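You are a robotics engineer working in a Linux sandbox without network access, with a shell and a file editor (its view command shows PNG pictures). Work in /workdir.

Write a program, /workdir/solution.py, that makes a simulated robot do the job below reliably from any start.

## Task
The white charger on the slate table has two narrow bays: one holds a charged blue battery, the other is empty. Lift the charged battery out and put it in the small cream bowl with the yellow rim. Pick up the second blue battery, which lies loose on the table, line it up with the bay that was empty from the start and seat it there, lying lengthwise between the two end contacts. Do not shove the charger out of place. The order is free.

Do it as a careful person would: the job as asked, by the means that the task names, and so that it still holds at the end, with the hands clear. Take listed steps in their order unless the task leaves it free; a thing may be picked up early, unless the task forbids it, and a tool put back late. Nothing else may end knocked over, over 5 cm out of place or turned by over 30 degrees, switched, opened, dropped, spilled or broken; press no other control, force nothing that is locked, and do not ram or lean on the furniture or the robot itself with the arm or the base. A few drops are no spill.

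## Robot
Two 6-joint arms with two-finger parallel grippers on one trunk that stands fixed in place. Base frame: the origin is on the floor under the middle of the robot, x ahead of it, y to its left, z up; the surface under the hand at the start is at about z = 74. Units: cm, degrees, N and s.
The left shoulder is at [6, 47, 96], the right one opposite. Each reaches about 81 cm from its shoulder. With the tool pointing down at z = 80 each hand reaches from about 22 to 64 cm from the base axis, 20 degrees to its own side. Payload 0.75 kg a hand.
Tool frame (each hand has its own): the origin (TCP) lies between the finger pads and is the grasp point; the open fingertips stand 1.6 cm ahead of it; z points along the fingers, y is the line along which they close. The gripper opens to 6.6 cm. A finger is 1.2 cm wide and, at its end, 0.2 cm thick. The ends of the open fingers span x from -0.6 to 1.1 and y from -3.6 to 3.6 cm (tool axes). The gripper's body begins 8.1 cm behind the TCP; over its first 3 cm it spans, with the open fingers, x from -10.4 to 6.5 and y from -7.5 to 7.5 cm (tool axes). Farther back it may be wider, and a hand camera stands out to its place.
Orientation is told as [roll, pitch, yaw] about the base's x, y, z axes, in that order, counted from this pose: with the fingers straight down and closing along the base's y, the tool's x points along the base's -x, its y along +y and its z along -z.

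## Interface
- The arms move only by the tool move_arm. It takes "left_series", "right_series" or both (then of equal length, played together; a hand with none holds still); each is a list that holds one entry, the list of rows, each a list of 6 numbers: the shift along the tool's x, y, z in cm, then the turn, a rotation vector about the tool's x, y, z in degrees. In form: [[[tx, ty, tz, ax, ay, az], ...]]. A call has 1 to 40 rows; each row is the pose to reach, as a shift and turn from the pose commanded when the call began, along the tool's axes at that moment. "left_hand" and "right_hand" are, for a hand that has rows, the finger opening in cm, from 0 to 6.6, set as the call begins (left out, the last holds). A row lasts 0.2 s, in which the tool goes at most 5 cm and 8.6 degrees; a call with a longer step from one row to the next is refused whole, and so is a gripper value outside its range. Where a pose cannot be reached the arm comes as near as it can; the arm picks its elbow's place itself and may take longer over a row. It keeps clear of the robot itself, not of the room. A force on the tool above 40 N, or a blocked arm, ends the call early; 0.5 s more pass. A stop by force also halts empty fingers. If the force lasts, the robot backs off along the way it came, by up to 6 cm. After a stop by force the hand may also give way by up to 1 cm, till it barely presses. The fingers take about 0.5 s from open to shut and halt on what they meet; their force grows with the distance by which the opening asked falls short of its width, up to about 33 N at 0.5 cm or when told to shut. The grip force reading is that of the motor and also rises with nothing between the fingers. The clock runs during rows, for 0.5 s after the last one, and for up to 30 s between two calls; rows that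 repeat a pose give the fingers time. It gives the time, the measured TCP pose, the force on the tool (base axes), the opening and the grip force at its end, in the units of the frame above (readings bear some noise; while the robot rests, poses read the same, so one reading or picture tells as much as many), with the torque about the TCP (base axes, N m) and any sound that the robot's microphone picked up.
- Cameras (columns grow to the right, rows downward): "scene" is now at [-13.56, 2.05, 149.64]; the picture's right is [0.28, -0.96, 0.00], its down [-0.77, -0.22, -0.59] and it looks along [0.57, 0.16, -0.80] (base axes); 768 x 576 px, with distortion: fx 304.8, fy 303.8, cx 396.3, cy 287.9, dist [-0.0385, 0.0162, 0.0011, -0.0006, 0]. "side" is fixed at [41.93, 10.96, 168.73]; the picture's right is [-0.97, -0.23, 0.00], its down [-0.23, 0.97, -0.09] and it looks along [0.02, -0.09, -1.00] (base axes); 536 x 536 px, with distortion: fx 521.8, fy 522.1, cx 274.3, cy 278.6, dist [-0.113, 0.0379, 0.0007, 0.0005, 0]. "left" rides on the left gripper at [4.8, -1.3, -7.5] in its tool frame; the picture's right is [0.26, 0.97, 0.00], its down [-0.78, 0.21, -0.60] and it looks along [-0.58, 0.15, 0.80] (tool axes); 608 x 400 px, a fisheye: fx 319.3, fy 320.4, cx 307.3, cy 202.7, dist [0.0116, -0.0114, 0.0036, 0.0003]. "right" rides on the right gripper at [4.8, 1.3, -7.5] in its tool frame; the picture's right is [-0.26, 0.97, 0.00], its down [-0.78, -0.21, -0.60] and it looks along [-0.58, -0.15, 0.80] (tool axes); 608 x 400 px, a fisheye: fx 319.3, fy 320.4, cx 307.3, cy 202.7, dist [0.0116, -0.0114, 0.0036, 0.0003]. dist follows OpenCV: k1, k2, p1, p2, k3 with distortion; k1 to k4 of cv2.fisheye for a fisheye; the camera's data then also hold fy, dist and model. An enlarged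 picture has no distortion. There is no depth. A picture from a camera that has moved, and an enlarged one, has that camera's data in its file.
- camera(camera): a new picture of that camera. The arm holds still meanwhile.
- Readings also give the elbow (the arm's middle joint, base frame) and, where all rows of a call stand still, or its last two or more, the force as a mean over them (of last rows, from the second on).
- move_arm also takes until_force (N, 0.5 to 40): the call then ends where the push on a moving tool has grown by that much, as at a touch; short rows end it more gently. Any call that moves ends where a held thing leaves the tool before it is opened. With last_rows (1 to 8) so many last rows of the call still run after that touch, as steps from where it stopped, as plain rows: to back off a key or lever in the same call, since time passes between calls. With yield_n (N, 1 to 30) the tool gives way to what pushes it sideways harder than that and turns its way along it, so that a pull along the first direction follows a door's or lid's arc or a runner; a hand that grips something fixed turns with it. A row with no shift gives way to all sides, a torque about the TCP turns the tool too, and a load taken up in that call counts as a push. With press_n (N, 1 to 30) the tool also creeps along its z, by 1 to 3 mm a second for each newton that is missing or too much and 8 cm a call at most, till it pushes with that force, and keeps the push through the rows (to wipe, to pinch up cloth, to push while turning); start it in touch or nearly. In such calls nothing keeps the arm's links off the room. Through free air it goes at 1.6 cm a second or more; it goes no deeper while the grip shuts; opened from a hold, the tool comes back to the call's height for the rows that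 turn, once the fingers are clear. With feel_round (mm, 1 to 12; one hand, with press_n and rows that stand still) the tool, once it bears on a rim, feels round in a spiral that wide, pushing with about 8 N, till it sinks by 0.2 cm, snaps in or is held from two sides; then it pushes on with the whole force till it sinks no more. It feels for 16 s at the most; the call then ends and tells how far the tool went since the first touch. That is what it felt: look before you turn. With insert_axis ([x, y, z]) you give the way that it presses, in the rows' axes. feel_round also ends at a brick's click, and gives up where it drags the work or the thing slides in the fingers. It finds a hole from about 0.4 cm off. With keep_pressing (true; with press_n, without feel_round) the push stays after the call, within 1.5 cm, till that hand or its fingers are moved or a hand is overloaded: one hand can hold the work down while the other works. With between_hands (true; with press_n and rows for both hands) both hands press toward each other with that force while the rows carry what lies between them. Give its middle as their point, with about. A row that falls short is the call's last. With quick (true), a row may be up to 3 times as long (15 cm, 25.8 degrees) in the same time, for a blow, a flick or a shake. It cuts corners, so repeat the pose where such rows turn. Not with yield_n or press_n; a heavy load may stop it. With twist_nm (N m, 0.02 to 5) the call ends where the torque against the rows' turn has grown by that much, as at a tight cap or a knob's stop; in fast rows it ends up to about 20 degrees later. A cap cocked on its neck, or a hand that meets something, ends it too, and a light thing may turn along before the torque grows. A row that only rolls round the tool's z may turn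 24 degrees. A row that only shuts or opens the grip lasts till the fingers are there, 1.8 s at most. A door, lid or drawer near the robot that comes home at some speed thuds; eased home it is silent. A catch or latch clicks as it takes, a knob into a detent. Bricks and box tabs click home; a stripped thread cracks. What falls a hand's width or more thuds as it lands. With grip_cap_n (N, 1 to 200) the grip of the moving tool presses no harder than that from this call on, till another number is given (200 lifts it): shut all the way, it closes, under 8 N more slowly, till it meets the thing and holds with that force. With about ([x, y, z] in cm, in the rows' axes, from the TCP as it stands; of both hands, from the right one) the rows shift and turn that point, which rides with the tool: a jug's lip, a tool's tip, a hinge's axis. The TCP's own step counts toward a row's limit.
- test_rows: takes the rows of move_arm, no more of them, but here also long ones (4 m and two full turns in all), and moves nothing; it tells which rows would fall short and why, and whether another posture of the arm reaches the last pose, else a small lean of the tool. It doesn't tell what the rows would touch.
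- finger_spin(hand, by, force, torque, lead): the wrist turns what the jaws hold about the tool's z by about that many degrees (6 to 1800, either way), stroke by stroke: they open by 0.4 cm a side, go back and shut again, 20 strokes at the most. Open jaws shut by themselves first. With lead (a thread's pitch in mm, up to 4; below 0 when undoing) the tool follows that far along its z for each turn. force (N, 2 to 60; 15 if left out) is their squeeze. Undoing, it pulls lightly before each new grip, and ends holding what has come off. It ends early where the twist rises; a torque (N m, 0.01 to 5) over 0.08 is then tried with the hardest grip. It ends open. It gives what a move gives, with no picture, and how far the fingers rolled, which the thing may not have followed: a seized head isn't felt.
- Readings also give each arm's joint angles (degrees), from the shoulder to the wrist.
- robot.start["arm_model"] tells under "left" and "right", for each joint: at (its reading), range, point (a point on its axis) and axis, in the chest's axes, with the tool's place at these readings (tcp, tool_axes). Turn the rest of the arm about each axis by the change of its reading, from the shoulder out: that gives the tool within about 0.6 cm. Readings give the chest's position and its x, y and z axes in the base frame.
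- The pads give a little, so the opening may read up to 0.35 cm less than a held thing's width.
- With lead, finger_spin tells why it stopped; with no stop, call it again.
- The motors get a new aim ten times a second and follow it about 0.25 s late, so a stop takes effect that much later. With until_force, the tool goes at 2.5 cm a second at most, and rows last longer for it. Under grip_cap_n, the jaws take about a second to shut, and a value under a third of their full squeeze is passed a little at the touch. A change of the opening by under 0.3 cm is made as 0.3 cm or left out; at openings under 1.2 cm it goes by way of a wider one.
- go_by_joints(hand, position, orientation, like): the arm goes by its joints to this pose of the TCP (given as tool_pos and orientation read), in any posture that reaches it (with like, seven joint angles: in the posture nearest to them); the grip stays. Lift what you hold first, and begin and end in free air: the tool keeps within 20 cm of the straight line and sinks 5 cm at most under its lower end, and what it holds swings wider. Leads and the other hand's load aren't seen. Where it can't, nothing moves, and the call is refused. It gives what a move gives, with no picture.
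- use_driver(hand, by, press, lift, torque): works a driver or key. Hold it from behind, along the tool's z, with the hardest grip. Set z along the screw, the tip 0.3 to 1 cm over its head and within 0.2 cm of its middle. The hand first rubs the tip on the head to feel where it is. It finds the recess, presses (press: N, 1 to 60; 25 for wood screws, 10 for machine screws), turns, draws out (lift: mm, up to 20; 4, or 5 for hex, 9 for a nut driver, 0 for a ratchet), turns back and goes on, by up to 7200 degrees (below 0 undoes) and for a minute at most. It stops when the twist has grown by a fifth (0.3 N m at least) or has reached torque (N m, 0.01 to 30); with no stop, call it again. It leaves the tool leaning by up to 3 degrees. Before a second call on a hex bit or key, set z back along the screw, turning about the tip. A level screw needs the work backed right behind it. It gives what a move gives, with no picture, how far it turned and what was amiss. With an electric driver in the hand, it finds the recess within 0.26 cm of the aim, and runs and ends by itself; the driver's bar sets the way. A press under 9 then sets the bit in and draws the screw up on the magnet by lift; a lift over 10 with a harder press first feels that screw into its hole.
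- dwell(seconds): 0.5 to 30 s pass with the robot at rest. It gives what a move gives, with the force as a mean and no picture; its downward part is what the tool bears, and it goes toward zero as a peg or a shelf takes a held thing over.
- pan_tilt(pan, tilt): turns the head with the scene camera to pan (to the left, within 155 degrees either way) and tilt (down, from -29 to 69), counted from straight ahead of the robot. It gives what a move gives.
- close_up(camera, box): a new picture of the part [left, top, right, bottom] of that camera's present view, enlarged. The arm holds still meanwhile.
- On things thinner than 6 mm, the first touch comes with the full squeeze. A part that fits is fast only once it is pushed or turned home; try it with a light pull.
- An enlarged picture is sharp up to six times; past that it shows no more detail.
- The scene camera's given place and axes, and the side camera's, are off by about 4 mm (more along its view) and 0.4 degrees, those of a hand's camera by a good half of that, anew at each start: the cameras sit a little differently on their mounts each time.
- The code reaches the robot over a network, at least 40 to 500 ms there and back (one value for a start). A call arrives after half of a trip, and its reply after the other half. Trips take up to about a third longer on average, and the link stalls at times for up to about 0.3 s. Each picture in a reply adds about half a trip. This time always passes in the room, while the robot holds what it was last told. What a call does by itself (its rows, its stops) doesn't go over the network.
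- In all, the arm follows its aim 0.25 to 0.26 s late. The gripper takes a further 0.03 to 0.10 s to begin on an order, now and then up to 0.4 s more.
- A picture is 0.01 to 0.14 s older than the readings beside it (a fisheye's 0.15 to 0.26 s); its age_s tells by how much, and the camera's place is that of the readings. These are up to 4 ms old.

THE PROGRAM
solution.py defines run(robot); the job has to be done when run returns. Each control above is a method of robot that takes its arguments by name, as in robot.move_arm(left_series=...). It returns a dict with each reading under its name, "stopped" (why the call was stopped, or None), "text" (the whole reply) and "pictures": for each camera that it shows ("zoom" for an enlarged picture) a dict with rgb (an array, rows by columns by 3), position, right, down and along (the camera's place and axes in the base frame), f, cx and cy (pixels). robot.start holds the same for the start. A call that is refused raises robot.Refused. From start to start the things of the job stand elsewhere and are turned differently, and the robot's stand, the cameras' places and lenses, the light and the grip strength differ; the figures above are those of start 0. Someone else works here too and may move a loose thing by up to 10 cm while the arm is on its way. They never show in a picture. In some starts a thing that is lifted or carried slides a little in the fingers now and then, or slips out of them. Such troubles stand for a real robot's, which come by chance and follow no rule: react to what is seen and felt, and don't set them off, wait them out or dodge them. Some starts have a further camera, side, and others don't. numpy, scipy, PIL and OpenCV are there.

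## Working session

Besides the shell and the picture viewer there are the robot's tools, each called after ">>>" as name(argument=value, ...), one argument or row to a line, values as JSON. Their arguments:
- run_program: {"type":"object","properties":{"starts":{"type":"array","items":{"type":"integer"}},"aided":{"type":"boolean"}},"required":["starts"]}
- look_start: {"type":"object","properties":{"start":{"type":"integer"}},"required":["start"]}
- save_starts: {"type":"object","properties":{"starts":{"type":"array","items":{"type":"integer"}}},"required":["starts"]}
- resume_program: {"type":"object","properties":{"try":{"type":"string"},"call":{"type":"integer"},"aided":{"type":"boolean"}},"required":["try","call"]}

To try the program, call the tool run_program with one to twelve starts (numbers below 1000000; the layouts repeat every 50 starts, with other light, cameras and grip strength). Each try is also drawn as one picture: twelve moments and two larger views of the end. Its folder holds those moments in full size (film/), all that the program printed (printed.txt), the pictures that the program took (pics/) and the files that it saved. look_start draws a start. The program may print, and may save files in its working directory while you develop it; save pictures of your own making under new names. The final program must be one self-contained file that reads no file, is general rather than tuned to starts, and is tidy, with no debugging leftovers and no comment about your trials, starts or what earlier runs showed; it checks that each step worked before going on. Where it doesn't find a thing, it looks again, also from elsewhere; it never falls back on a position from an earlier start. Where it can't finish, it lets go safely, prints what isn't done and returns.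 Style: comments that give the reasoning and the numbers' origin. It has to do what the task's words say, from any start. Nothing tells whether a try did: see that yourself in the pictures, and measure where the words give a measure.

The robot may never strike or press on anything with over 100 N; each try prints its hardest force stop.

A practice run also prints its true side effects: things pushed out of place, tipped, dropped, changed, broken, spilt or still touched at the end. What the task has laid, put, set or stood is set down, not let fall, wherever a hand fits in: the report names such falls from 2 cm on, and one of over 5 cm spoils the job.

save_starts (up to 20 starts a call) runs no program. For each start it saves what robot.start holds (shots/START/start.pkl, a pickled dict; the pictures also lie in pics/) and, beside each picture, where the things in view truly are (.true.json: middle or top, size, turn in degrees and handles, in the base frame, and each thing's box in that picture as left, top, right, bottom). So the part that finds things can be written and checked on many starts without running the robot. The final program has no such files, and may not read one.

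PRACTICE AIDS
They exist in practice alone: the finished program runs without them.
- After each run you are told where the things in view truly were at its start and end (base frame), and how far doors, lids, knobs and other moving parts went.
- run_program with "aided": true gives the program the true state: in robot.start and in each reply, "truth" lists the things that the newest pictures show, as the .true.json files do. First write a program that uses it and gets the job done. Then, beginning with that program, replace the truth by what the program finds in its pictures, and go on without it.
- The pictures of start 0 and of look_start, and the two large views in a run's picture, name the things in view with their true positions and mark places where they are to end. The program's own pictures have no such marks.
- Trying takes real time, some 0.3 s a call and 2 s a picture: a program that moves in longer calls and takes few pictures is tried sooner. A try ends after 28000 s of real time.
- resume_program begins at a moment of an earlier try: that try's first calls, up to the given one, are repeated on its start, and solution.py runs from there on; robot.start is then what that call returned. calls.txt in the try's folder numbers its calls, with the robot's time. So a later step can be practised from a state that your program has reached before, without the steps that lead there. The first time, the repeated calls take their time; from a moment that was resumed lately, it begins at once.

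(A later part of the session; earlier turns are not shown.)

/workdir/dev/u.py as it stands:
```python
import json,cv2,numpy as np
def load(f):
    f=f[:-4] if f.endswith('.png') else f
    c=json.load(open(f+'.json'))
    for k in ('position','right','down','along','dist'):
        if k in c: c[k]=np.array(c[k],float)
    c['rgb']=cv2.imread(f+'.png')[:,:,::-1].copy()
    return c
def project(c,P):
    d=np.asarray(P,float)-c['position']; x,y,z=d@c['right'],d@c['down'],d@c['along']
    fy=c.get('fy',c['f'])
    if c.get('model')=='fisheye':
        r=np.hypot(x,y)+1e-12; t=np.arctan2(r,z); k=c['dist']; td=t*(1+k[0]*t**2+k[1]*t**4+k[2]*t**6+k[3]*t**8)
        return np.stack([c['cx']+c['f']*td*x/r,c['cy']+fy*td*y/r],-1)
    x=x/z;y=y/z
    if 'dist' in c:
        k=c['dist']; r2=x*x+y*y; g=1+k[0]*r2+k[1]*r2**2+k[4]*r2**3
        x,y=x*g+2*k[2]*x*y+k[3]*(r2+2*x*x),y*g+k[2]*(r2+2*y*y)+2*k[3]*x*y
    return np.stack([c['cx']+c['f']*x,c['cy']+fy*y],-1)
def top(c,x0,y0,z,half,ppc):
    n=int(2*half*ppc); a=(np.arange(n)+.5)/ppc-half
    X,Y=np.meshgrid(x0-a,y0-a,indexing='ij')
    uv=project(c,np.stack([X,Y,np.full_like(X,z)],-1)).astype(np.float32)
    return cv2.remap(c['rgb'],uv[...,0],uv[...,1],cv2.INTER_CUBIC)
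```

```bash
cd /workdir && cat src/d_job.py
```

```text
# ---- Grips and postures ---------------------------------------------------------------
# Points on the underside of the gripper's body, on its camera and halfway up the fingers.
BODY = np.vstack([corners(np.linspace(-10.7, 6.2, 8), np.linspace(-7.5, 7.5, 7), [-9.7]),
                  corners((3.5, 6.0), (-2.8, 0, 2.8), [-8.4]),
                  corners((-2.0, 1.4), (-3.4, 3.4), [-4.5])])


def finger_ends(hand, opening):
    reach = opening / 2 + TIP_THICK
    return apply(hand, corners((-TIP_HALF, TIP_HALF), (-reach, reach), [0]))


def cell_bottom(cell):
    return apply(cell, corners(np.linspace(-CELL_HALF, CELL_HALF, 3), [0], [0])) - EZ * CELL_R


def grip_for(yaw, pitch):
    """A cell's pose in a hand that leans along it. The lower corner of the fingers' ends
    comes 0.45 past the axis: well round the cell, yet short of the table."""
    lean = np.sin(np.radians(pitch))
    place = turn(EZ * yaw) @ [-0.6 * lean, 0, TIP_HALF * abs(lean) - 0.45]
    return inv(frame(leaning(yaw, pitch), place))


def backed(hand, distance):
    return hand @ frame(place=EZ * -distance)


def kept_above(hand, z, opening):
    """The hand, backed off as far as it takes to keep its fingers above a height."""
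    return backed(hand, max(0, z - finger_ends(hand, opening)[:, 2].min()) / -hand[2, 2])


def with_rolls(cell, rolls, easy_roll, cost=0):
    """Ways to hold a round cell at one pose, as (cost, cell pose)."""
    return [(cost + (roll / easy_roll) ** 2, rolled(cell, roll)) for roll in rolls]


# ---- The job --------------------------------------------------------------------------
class Job:
    def __init__(self, robot):
        self.robot = robot
        readings = dict(robot.start)
        self.arms = [Arm(robot, name, readings) for name in ("left", "right")]
        self.charger = self.bowl = None
        self.bay = None         # the loose cell's goal, in the charger frame
        self.cells = {"loose": None, "charged": None}       # where they were last seen
        self.missing = set(self.cells)
        self.false_alarms = []

    def other(self, arm):
        return self.arms[arm is self.arms[0]]

    # -- what stands where
    def on_charger(self, points, margin=0.0):
        local = apply(inv(self.charger), points)
        return (abs(local[..., :2]) < np.add(CHARGER_HALF, margin)).all(-1)

    def ground(self, points):
        """The height of whatever is under the points, with some room at the sides."""
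        heights = np.full(len(points), CORD_H if self.charger is None or self.bowl is None else 0.0)
        if self.bowl is not None:
            r = np.linalg.norm(points[:, :2] - self.bowl[:2, 3], axis=1)
            wall = BOWL_FLOOR + (BOWL_H - BOWL_FLOOR) * np.minimum(r / (BOWL_R - 1), 1) ** 2
            heights = np.maximum(heights, wall * (r < BOWL_R + 1.5))
        if self.charger is not None:
            heights = np.maximum(heights, (CHARGER_H + 2 * CELL_R) * self.on_charger(points, 1))
        return np.where(points[:, 0] < DECK_X + 1.5, DECK_Z, TABLE_Z + heights)

    def clearance(self, points):
        return (points[:, 2] - self.ground(points)).min()

    def behind_charger(self, points):
        """Where the cord may be."""
        x, y, _ = apply(inv(self.charger), points).T
        return (x > CHARGER_HALF[0]) & (x < 25) & (abs(y) < 8)

    def bay_of(self, cell):
        """The pose of the bay, in the charger frame, in which the cell is seated, or None."""
        local = inv(self.charger) @ cell
        bay = level([BAY_X, np.copysign(BAY_Y, local[1, 3]), CELL_R], 0)
        # Resting on a contact or a rail would lift an end by 0.5 at least.
        straight = (abs(local[1:3, 0]) * 2 * CELL_HALF < 0.45).all()
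        inside = (abs(local[:3, 3] - bay[:3, 3]) < [0.4, 0.35, 0.28]).all()
        return bay if straight and inside else None

    def done(self, name):
        if name in self.missing:
            return False
        if name == "charged":
            return apart(self.cells[name], self.bowl) < BOWL_R - 1.5
        bay = self.bay_of(self.cells[name])
        return bay is not None and apart(bay, self.bay) < 1

    # -- getting about
    def travel(self, arm, goal):
        """Rise, cross over and come down. A cell is carried low, in case it slips."""
        margin, pace = (4.0, 3.0) if arm.held is None else (1.8, 1.8)
        start, first, last = arm.hand, arm.joints, arm.joints_for(goal)
        if last is None:
            raise Trouble(f"the {arm.name} arm cannot reach its goal")
        way = goal[:3, 3] - start[:3, 3]
        rows = max(np.linalg.norm(way) / pace, abs(last - first).max() / (2.4 * pace))
        if rows < 0.5:
            return arm.move(goal)
        path, lifts = [], []
        for share in [0, *eased(rows)]:
            # Turning as the joints would keeps the roll joint within its range.
            hand = frame(arm.hand_at(first + (last - first) * share)[:3, :3],
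                         start[:3, 3] + way * share)
            points = np.vstack([apply(hand, BODY), finger_ends(hand, arm.reading("opening"))]
                               + ([] if arm.held is None else [cell_bottom(hand @ arm.held)]))
            room = self.clearance(points)
            if self.charger is not None:
                over_cord = points[self.behind_charger(points), 2] - TABLE_Z - CORD_H + margin
                room = min([room, *over_cord])
            path.append(hand)
            lifts.append(max(0, margin - room))
        lifts = maximum_filter1d(lifts, 5)      # the arm cuts corners by a row or two
        lifts = np.minimum(np.maximum.accumulate(lifts), np.maximum.accumulate(lifts[::-1])[::-1])
        hands, height = [], 0
        for hand, lift in zip(path, lifts):
            steps = int(abs(lift - height) / pace) + 1
            hands += [shifted(hand, EZ * z) for z in np.linspace(height, lift, steps + 1)[1:]]
            height = lift
        arm.follow(hands + [shifted(goal, EZ * height * (1 - share))
                            for share in eased(height / 1.0) if height])

    def park(self, arm):
        """High and to the side, out of the way of the other arm and of the head camera."""
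        spot = frame(DOWN, [36, 36 * arm.side, 104])
        if abs(change_between(arm.hand, spot)).max() > 6:
            self.travel(arm, spot)
        arm.settle_aim()

    def cheapest(self, arm, held, goals):
        """Of the (cost, cell pose) goals, the best one for this arm and grip."""
        best = np.inf, None
        for cost, cell in sorted(goals, key=lambda goal: goal[0]):
            if cost >= best[0]:
                break
            hand = cell @ inv(held)
            room = self.clearance(apply(hand, BODY))
            if room > 0.7:
                cost += max(0, 1 - room / 3) + arm.strain(hand)
                if cost < best[0]:
                    cost += 0.5 * arm.strain(shifted(hand, EZ * 5))
                best = min(best, (cost, cell), key=lambda goal: goal[0])
        return best

    def goal_for(self, arm, goals):
        goal = self.cheapest(arm, arm.held, goals)[1]
        if goal is None:
            raise Trouble("the cell cannot be put down the way it is held")
        return goal

    # -- looking
    def overviews(self):
        """Views of the table: from the fixed cameras, then from the hands, high up."""
        for camera in ("scene", "side"):
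            if camera in self.robot.start["pictures"]:
                for arm in self.arms:
                    self.park(arm)
                whole = View(self.robot.camera(camera=camera)["pictures"][camera])
                box = whole.box_round(corners(*WORK_AREA, (TABLE_Z, TABLE_Z + BOWL_H)), False)
                yield View(self.robot.close_up(camera=camera, box=box)["pictures"]["zoom"])
        for arm in self.arms:
            for x, y, yaw in ((22, 26, 0), (24, 6, 0), (40, 14, -40), (48, 28, -20), (40, 22, -130)):
                self.travel(arm, frame(leaning(yaw * arm.side, 0), [x + 6, y * arm.side, 94]))
                yield arm.look()
            self.park(arm)

    def inspect(self, arm):
        """An enlarged view of the charger from the arm's side. It also calibrates the arm."""
        middle, posts = apply(self.charger, [BAY_X / 2, 0, 0]), []
        for across, off_square in itertools.product((90, -90), range(-45, 46, 15)):
            # From 30 cm and 42 degrees up, the sight passes under the other gripper's body.
            yaw = heading(self.charger[:3, 0]) + across + off_square
            rotation = leaning(yaw, 33)
            eye = middle + turn(EZ * yaw) @ [-22.3, 0, 20.1]
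            post = frame(rotation, eye - rotation @ arm.camera[:3, 3])
            posts.append((arm.strain(post) + (off_square / 20) ** 2, post))
        cost, post = min(posts, key=lambda option: option[0])
        if cost == np.inf:
            raise Trouble(f"the {arm.name} camera cannot get a view of the charger")
        if abs(change_between(arm.hand, post)).max() > 6:
            self.travel(arm, post)
        spare = 1.0 if arm.calibrated else 3.5      # 6 degrees of error at 30 cm
        half_x, half_y = np.add(CHARGER_HALF, spare)
        view = arm.look(apply(self.charger, corners((-half_x, half_x), (-half_y, half_y), (0, 3))))
        worker = self.other(arm)
        view.solids += worker.solids()
        if worker.held is not None:
            view.solids.append(cell_solid(worker.hand @ worker.held))
        seen = fit_charger(view, self.charger, [0.5, 0.5, 0.5, 2, 2, 2], 0.5) if arm.calibrated else None
        if seen is None:
            seen = find_charger(view, around(middle, 16))
        if seen is None or (arm.calibrated and apart(seen, self.charger) > 2.5):
            raise Trouble("the charger is not where it was")
        arm.correct(seen, self.charger)
        arm.calibrated = True
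        view.pose = arm.hand @ arm.camera
        view.solids = arm.solids() + worker.solids() + bay_solids(self.charger)
        return view

    def cells_on_charger(self, arm):
        """White on white is hard to see, but a cell fits between the contacts one way only."""
        view, cells = self.inspect(arm), []
        for cell in find_cells(view, around(self.charger[:3, 3], 8), self.charger[2, 3] + CELL_R):
            if self.on_charger(cell[:3, 3]):
                cell = min(cell, flipped(cell), key=lambda c: abs((inv(self.charger) @ c)[0, 3] - BAY_X))
                cells.append(refind_cell(view, cell))
        return [cell for cell in cells if cell is not None]

    def survey(self):
        """Find everything afresh, with more and more views until it is found."""
        for_charger, for_bowl, for_cells = itertools.tee(self.overviews(), 3)
        for view in for_charger:
            seen = find_charger(view, WORK_AREA)
            if seen is not None:    # a picture tells direction better than distance
                top = along_sight(view, seen[:3, 3], TABLE_Z + CHARGER_H)
                self.charger = level(top, heading(seen[:3, 0]))
                break
        else:
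            raise Trouble("the charger is nowhere to be seen")
        for view in for_bowl:
            bowl = find_bowl(view, WORK_AREA)
            if bowl is not None:
                self.bowl = bowl
                break
        else:
            raise Trouble("the bowl is nowhere to be seen")
        cells = self.cells_on_charger(min(self.arms, key=lambda arm: -arm.side * self.bowl[1, 3]))
        while len(cells) < 2 and (view := next(for_cells, None)):
            doubted = self.false_alarms if view.lens.get("model") != "fisheye" else []
            for cell in find_cells(view, WORK_AREA, TABLE_Z + CELL_R):
                if apart(cell, self.bowl) < BOWL_R:
                    cell[:3, 3] = along_sight(view, cell[:3, 3], cell[2, 3] + BOWL_FLOOR)
                raised = along_sight(view, cell[:3, 3], cell[2, 3] + CHARGER_H)
                if not self.on_charger(raised) and all(apart(cell, c) > 2 for c in cells + doubted):
                    cells.append(cell)
        self.tell_apart(cells[:2])

    def tell_apart(self, cells):
        """The cells look alike. At first the charged one is the one in a bay; later each
        is the one nearer to where it was last seen or held."""
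        if self.bay is None:
            bays = [self.bay_of(cell) for cell in cells]
            if len(cells) < 2 or bays[0] is None or bays[1] is not None:
                raise Trouble("there is not one cell in a bay and one on the table")
            self.bay = level(bays[0][:3, 3] * [1, -1, 1],
                             180 * (cells[0][:3, 0] @ self.charger[:3, 0] < 0))
            names = "charged", "loose"
        else:
            names = min(itertools.permutations(self.cells, len(cells)), key=lambda names: sum(
                apart(self.cells[name], cell) for name, cell in zip(names, cells)))
        self.cells.update(zip(names, cells))
        self.missing = set(self.cells) - set(names)

    def cell_near(self, arm, expected, radius=0):
        """The exact pose of the cell that is expected here, or at most radius away."""
        view = arm.look()
        view.solids += bay_solids(self.charger)
        guesses = [expected]
        if radius:
            found = find_cells(view, around(expected[:3, 3], radius + 4), expected[2, 3])
            guesses = [cell for cell in found if not self.on_charger(cell[:3, 3])] + guesses
        for guess in guesses:
            cell = refind_cell(view, guess, either_way=radius > 0)
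            if cell is not None and apart(cell, expected) < radius + 2:
                return cell
        raise Trouble("the cell is not where it was expected")

    def check_hold(self, arm):
        """Measure how the cell sits in the fingers, where it may have slid or swung."""
        if not arm.holds():
            raise Trouble("the cell is not in the fingers")
        changes = corners(np.arange(-1.5, 1.6, 0.25), [0], (-0.4, 0, 0.4), [0], range(-30, 31, 6), [0])
        cell = fit_cell(arm.look(), arm.hand @ arm.held, changes, [0.5, 0.1, 0.4, 0.01, 8, 4])
        if cell is not None:
            arm.held = rolled(inv(arm.hand) @ cell, 0, up=-EZ)

    # -- where a cell may go, as lists of (cost, cell pose)
    def bay_goals(self):
        """The same way round as the charged cell lay, if that is not much harder."""
        return [goal for yaw, cost in ((0, 0), (180, 1.0)) for goal in with_rolls(
            self.charger @ self.bay @ level([0, 0, 0], yaw), range(-20, 21, 5), 15, cost)]

    def bowl_goals(self):
        place = self.bowl[:3, 3] + EZ * (BOWL_FLOOR + CELL_R)
        return [goal for yaw in range(0, 360, 20)
                for goal in with_rolls(level(place, yaw), (-15, 0, 15), 20)]

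    def table_goals(self):
        """Free spots that both arms reach, well in from the table's near edge."""
        spots = []
        for spot in corners(range(30, 43, 2), range(-14, 15, 2), [TABLE_Z + CELL_R]):
            ring = spot + 5 * unit(corners((-1, 0, 1), (-1, 0, 1), [0]))
            if self.ground(ring).max() == TABLE_Z:
                reach = max(np.linalg.norm(spot - arm.points[1]) for arm in self.arms)
                spots.append((reach, spot))
        goals = []
        for _, spot in sorted(spots, key=lambda option: option[0])[:8]:
            for yaw in range(-60, 120, 30):
                cell = level(spot, yaw)
                cost = sum(min(self.cheapest(arm, grip_for(0, pitch), with_rolls(cell, (-8, 0, 8), 10))[0]
                               for pitch in (-15, 0, 15)) for arm in self.arms)
                goals += with_rolls(cell, (-10, 0, 10), 15, cost)
                goals += with_rolls(level(spot, yaw + 180), (-10, 0, 10), 15, cost)
        return goals

    def plan(self, cell, goals):
        """The best arm, grip and roll to take the cell to one of the goals, or None."""
        in_bay = cell[2, 3] > TABLE_Z + CHARGER_H   # a rail stops the lower finger early
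        picks = with_rolls(cell, range(-9, 10, 3), 5) if in_bay else with_rolls(cell, range(-15, 16, 5), 10)
        best = np.inf, None
        for pitch, yaw, arm in itertools.product((15, 20, 10, 25, 5, 30, 35, 0, -10, -20, -30),
                                                 (0, 180), self.arms):
            grip = grip_for(yaw, pitch)
            cost, pick = self.cheapest(arm, grip, picks)
            cost += ((pitch - 10) / 25) ** 2
            if cost < best[0]:
                cost += self.cheapest(arm, grip, goals)[0]
            if cost < best[0]:
                best = cost, (arm, grip, rotvec_of(rolled(cell, 0)[:3, :3].T @ pick[:3, :3])[0])
        return best[1]

    # -- handling
    def pick(self, name, arm, grip, roll):
        """Close in on the cell, looking anew at each step. False if it has been moved."""
        expected = self.cells[name]
        # In a bay the fingers come down onto the rails; elsewhere they stop 0.2 short.
        in_bay = expected[2, 3] > TABLE_Z + CHARGER_H
        opening, floor = (1.9, RAIL_H) if in_bay else (3.0, 0.2)

        def hand_at(cell):
            return kept_above(rolled(cell, roll) @ inv(grip), cell[2, 3] - CELL_R + floor, opening)

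        arm.set_fingers(opening)
        self.travel(arm, backed(hand_at(expected), 6))
        try:
            cell = self.cell_near(arm, expected, 0 if in_bay else 8)
        except Trouble:
            self.false_alarms.append(expected)
            raise
        self.cells[name] = cell
        if apart(cell, expected) > 2.5 or cell[:3, 0] @ expected[:3, 0] < 0.95:
            return False
        for back in (2.5, 1.1):     # the fingers pass the cell's top at about 0.9
            arm.move(backed(hand_at(cell), back))
            cell = self.cell_near(arm, cell)
        arm.home_in(backed(hand_at(cell), 0.8))
        for _ in range(3):
            arm.inch(hand_at(cell))
            cell = self.cell_near(arm, cell)
            miss = apply(inv(rolled(cell, 0)), [arm.hand[:3, 3], hand_at(cell)[:3, 3]])
            if (abs(miss[0] - miss[1]) < [0.5, 0.15, 0.12]).all():
                break
        arm.set_fingers(0)
        if not arm.holds():
            raise Trouble("the fingers did not shut on the cell")
        arm.held = rolled(inv(arm.hand) @ cell, 0, up=-EZ)
        arm.held[1, 3] = 0
        arm.move(shifted(arm.hand, EZ * 2.2), pace=0.4)
        self.check_hold(arm)
        return True

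    def release(self, arm):
        """Open just wide enough to come free, and draw back along the fingers."""
        cell, arm.held = arm.hand @ arm.held, None
        arm.set_fingers(2.3)
        arm.move(backed(arm.hand, 5))
        return cell

    def watch(self, arm):
        """The held cell's pose, seen by the other hand in one picture with the charger."""
        self.check_hold(arm)
        expected = arm.hand @ arm.held
        cell = refind_cell(self.inspect(self.other(arm)), expected)
        if cell is None:
            raise Trouble("the held cell cannot be made out")
        arm.correct(expected, rolled(cell, 0, up=expected[:3, 2]))
        return cell

    def seat(self, name, arm):
        goal = self.goal_for(arm, self.bay_goals())
        hover = shifted(goal, EZ * (CONTACT_H + 0.4))
        self.travel(arm, shifted(goal, EZ * (CONTACT_H + 2)) @ inv(arm.held))
        for _ in range(10):
            cell = self.watch(arm)
            miss = change_between(goal, cell)
            along, across, _ = miss[:3] @ self.charger[:3, :3]
            ends = cell_bottom(cell)[:, 2] - self.charger[2, 3]
            askew = np.degrees(np.arccos(min(1, cell[:3, 0] @ goal[:3, 0])))
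            if ends.max() < CONTACT_H - 0.3 and abs(across) < 0.35:
                break       # both ends are down between the contacts
            if not CONTACT_H + 0.1 < ends.min() < CONTACT_H + 0.8 or askew > 2.5:
                arm.move(hover @ inv(arm.held))
                arm.home_in(hover @ inv(arm.held))
            elif abs(along) > 0.07 or abs(across) > 0.12:
                arm.home_in(shifted(arm.hand, -miss[:3] * [1, 1, 0]))
            else:
                lowest = finger_ends(arm.hand, 2.3)[:, 2].min() - self.charger[2, 3]
                drop = min(ends.min(), lowest - RAIL_H - 0.05)
                arm.inch(shifted(arm.hand, -miss[:3] * [1, 1, 0] - EZ * drop))
        else:
            raise Trouble("the cell does not go into the bay")
        self.cells[name] = self.release(arm)
        cells = self.cells_on_charger(self.other(arm))
        if not cells:
            raise Trouble("the cell is no longer on the charger")
        self.cells[name] = min(cells, key=lambda cell: apart(cell, goal))

    def put_in_bowl(self, name, arm):
        goal = self.goal_for(arm, self.bowl_goals())
        self.travel(arm, shifted(goal, EZ * (BOWL_H + 1.5)) @ inv(arm.held))
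        self.check_hold(arm)
        view = arm.look()
        view.solids.append(cell_solid(arm.hand @ arm.held))
        bowl = find_bowl(view, around(self.bowl[:3, 3], 12))
        if bowl is None:
            raise Trouble("the bowl is not where it was")
        self.bowl = bowl
        self.travel(arm, shifted(self.goal_for(arm, self.bowl_goals()), EZ * 0.1) @ inv(arm.held))
        self.cells[name] = self.release(arm)
        self.cells[name] = self.cell_near(arm, self.cells[name], 4)

    def lay_down(self, name, arm, goals):
        """Set the cell on the table. The soft arm allows aiming 0.2 too low, to be sure."""
        goal = self.goal_for(arm, goals)
        self.travel(arm, shifted(goal, EZ * 1.8) @ inv(arm.held))
        self.check_hold(arm)
        arm.move(shifted(goal, EZ * -0.2) @ inv(arm.held), pace=0.4)
        self.cells[name] = self.release(arm)
        self.cells[name] = self.cell_near(arm, self.cells[name], 4)

    def carry(self, name):
        """Take a cell to its goal or, if no one grip will do, to a handier spot."""
        goals = self.bay_goals() if name == "loose" else self.bowl_goals()
        plan, spots = self.plan(self.cells[name], goals), None
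        if plan is None:
            spots = self.table_goals()
            plan = self.plan(self.cells[name], spots)
        if plan is None:
            raise Trouble(f"the {name} cell is out of reach")
        arm = plan[0]
        if name == "loose" and spots is None:
            self.inspect(self.other(arm))
        else:
            self.park(self.other(arm))
        if not arm.calibrated:
            self.inspect(arm)
        try:
            if not self.pick(name, *plan):
                return
            if spots is not None:
                self.lay_down(name, arm, spots)
            elif name == "loose":
                self.seat(name, arm)
            else:
                self.put_in_bowl(name, arm)
        except (Trouble, self.robot.Refused):
            self.let_go(name, arm)
            raise

    def let_go(self, name, arm):
        """After trouble: never drop a cell that is still held, but lay it on the table."""
        if arm.held is not None:
            self.cells[name] = arm.hand @ arm.held
            if arm.holds():
                with contextlib.suppress(Trouble, self.robot.Refused):
                    arm.move(shifted(arm.hand, EZ * 2))
                    arm.settle_aim()
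                    self.lay_down(name, arm, self.table_goals())
        arm.held = None
        if arm.shut:
            arm.set_fingers(2.6)

    def prepare(self):
        self.robot.pan_tilt(pan=0, tilt=52)
        for arm in self.arms:
            if arm.reading("opening") < WIDE_OPEN - 0.1:
                arm.set_fingers(WIDE_OPEN)
            if not arm.calibrate_camera():
                self.park(arm)
                arm.calibrate_camera()

    def work(self):
        """One round: look at everything, then do what is left. True if nothing was."""
        self.survey()
        left = [name for name in self.cells if not self.done(name) and name not in self.missing]
        for name in left:
            for _ in range(4):
                self.carry(name)
                if self.done(name):
                    break
        return not left


def run(robot):
    job = Job(robot)
    job.prepare()
    for _ in range(8):
        try:
            if job.work():
                break
        except (Trouble, robot.Refused) as trouble:
            print(f"Looking again: {trouble}.")
    for arm in job.arms:
        with contextlib.suppress(Trouble, robot.Refused):
            job.park(arm)
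    for name, goal in (("loose", "seated in the empty bay"), ("charged", "in the bowl")):
        print(f"{'Done' if job.done(name) else 'NOT DONE'}: the {name} cell {goal}.")
```

```bash
cd /workdir && cat dev/trace.py dev/rep.py dev/build.py; wc runs/008_start7/dev.txt; ls runs/008_start7 | head -30
```

```text
# ---- development wrapper: logs only ----
import pickle, time
_run = run
def run(robot):
    np.set_printoptions(precision=2,suppress=True,linewidth=200,floatmode='fixed',sign=' ')
    f=open('dev.txt','w'); state={'n':0,'truth':None,'t':0}; moves=[]; views=[]; thumbs=[]
    def P(*a): print(f"{state['t']:6.1f}",*a,file=f,flush=True)
    def ps(p): return 'None' if p is None else f"{p[:3,3]} h{heading(p[:3,0]):.1f} t{np.degrees(np.arcsin(p[2,0])):.1f}"
    class R:
        start=robot.start; Refused=robot.Refused
        def __getattr__(s,k):
            def call(**kw):
                o=getattr(robot,k)(**kw); state['n']+=1; state['t']=o.get('time_s',state['t'])
                if o.get('stopped'): P('STOPPED',o['stopped'])
                for c,p in (o.get('pictures') or {}).items(): p['n']=state['n']
                if o.get('truth') and o.get('pictures'):
                    P('      truth',[(t['centre'],t['yaw'],t['tilt']) for t in o['truth'] if t['name'].startswith('rech')])
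                return o
            return call
    g=globals(); _fit=fit
    def fit2(vs,outline,guess,spread,reach):
        pose,hits,n=_fit(vs,outline,guess,spread,reach); v=vs[0]
        P(f"    fit#{v.lens.get('n')} {outline.__name__[:-8]} {hits}/{n}",ps(pose),'moved',change_between(guess,pose))
        e=apply(inv(pose),v.eye); pts=apply(pose,outline(e,e)[0]); px=v.pixels(pts); seen=v.sees(pts)
        lo=px.min(0); hi=px.max(0); c=(lo+hi)/2; h=max((hi-lo).max()*0.62,20); k=150/h
        im=cv2.warpAffine(np.ascontiguousarray(v.lens['rgb'][:,:,::-1]),np.array([[k,0,150-k*c[0]],[0,k,150-k*c[1]]]),(300,300),flags=cv2.INTER_CUBIC)
        for q,s in zip(px,seen): cv2.circle(im,tuple(int(x) for x in ((q-c)*k+150)*16),14,(0,255,0) if s else (0,0,255),-1,cv2.LINE_AA,4)
        cv2.putText(im,f"#{v.lens.get('n')} {hits}/{n}",(3,14),0,0.5,(0,255,255),1); thumbs.append(im)
        return pose,hits,n
    g['fit']=fit2
    _vi=View.__init__
    def vi(s,picture,pose=None):
        _vi(s,picture,pose)
        if 'n' in picture: views.append((picture['n'],s))
    View.__init__=vi
    _fb=find_bowl
    def fb(v,a):
        b=_fb(v,a); P(f"    bowl#{v.lens.get('n')}",ps(b)); return b
    g['find_bowl']=fb
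    _fc=find_cells
    def fc(v,a,z):
        c=_fc(v,a,z); P(f"    cells#{v.lens.get('n')}",[ps(x)+f" L{cell_likeness(v,[x])[0]:.2f}" for x in c]); return c
    g['find_cells']=fc
    def wrapm(cls,name,show):
        old=getattr(cls,name)
        def new(s,*a,**k):
            t0=time.process_time()
            if cls is Job and name in('survey','carry','seat','put_in_bowl','lay_down','pick','let_go'): P(name.upper(),*[x if isinstance(x,str) else x.name for x in a if isinstance(x,(str,Arm))])
            try: r=old(s,*a,**k)
            except Exception as e:
                if name in('carry','survey'): P('TROUBLE',repr(e))
                raise
            if show: P(' ',name,show(s,r,*a,**k),f'({time.process_time()-t0:.1f}s)' if time.process_time()-t0>1 else '')
            return r
        setattr(cls,name,new)
    for n in ('move','inch'): wrapm(Arm,n,lambda s,r,goal,**k:f"{s.name} err {change_between(goal,s.hand)}")
    wrapm(Job,'travel',lambda s,r,arm,goal:f"{arm.name} to {goal[:3,3]} err {change_between(goal,arm.hand)} q {arm.joints.round().astype(int)}")
    wrapm(Arm,'correct',lambda s,r,a,b:f"{s.name} by {change_between(a,b)} off {s.offsets} shift {s.shift}")
    wrapm(Arm,'set_fingers',lambda s,r,o:f"{s.name} {o} -> {s.reading('opening')} F {s.reading('finger_force')}")
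    wrapm(Job,'check_hold',lambda s,r,arm:f"held {arm.held[:3,3]} axis {arm.held[:3,0]} open {arm.reading('opening')}")
    wrapm(Job,'watch',lambda s,r,arm:f"in bay frame {ps(inv(s.charger@level(s.bay[:3,3],0))@r)}")
    wrapm(Job,'plan',lambda s,r,cell,goals:'None' if r is None else f"{r[0].name} grip axis {r[1][:3,0]} pitch {np.degrees(np.arcsin(abs(r[1][2,0]))):.0f} roll {r[2]:.0f}")
    wrapm(Job,'survey',lambda s,r:f"charger {ps(s.charger)} bowl {ps(s.bowl)} "+' '.join(f'{k} {ps(v)}' for k,v in s.cells.items())+f' missing {s.missing}')
    for n in('carry','seat','put_in_bowl','lay_down','pick','let_go'): wrapm(Job,n,None)
    _drive=Arm.drive
    def drive(s,goals):
        q0,a0,t0=s.joints,s.aim,state['t']; _drive(s,goals); moves.append((s.name,q0,a0,np.array(goals),s.aim,s.joints,t0,state['t']))
    Arm.drive=drive
    try: _run(R())
    finally:
        pickle.dump(dict(moves=moves,views=[(n,v.pose,v.solids) for n,v in views]),open('dev.pkl','wb'))
        while len(thumbs)%6: thumbs.append(np.zeros((300,300,3),np.uint8))
        for k in range(0,len(thumbs),24):
            t=thumbs[k:k+24]; cv2.imwrite(f'fits{k//24}.png',np.vstack([np.hstack(t[i:i+6]) for i in range(0,len(t),6)]))
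import sys,pickle,glob,re,time; sys.path.insert(0,'dev')
exec('\n'.join(open(f).read() for f in sorted(glob.glob('src/[a-z]_*.py'))))
import u
np.set_printoptions(precision=2,suppress=True,linewidth=200,floatmode='fixed',sign=' ')
def views(run):
    d=pickle.load(open(run+'/dev.pkl','rb')); files=[f for f in sorted(glob.glob(run+'/pics/*.png')) if '/000_' not in f]
    out={}
    for (n,pose,solids),f in zip(d['views'],files):
        v=View(u.load(f),pose); v.solids=solids; v.file=f; out[n]=v
    return out
def ps(p): return 'None' if p is None else f"{p[:3,3]} h{heading(p[:3,0]):.1f} t{np.degrees(np.arcsin(p[2,0])):.1f}"
def thumb(v,pose,outline,size=400,margin=0.7):
    e=apply(inv(pose),v.eye); pts=apply(pose,outline(e,e)[0]); px=v.pixels(pts); seen=v.sees(pts)
    lo=px.min(0); hi=px.max(0); c=(lo+hi)/2; h=max((hi-lo).max()*margin,20); k=size/2/h
    im=cv2.warpAffine(np.ascontiguousarray(v.lens['rgb'][:,:,::-1]),np.array([[k,0,size/2-k*c[0]],[0,k,size/2-k*c[1]]]),(size,size),flags=cv2.INTER_CUBIC)
    for q,s in zip(px,seen): cv2.circle(im,tuple(int(x) for x in ((q-c)*k+size/2)*16),14,(0,255,0) if s else (0,0,255),-1,cv2.LINE_AA,4)
    return im
import sys,glob
src=[open(f).read().strip('\n') for f in sorted(glob.glob('src/[a-z]_*.py'))]
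text='\n\n\n'.join(src)+'\n'
for extra in sys.argv[1:]: text+='\n\n'+open(extra).read()
open('solution.py','w').write(text); compile(text,'solution.py','exec'); print(len(text.splitlines()),'lines')
  698  9686 61061 runs/008_start7/dev.txt
calls.txt
dev.pkl
dev.txt
film
film.png
fits0.png
fits1.png
fits2.png
fits3.png
fits4.png
fits5.png
fits6.png
fits7.png
pics
printed.txt
solution.py
```

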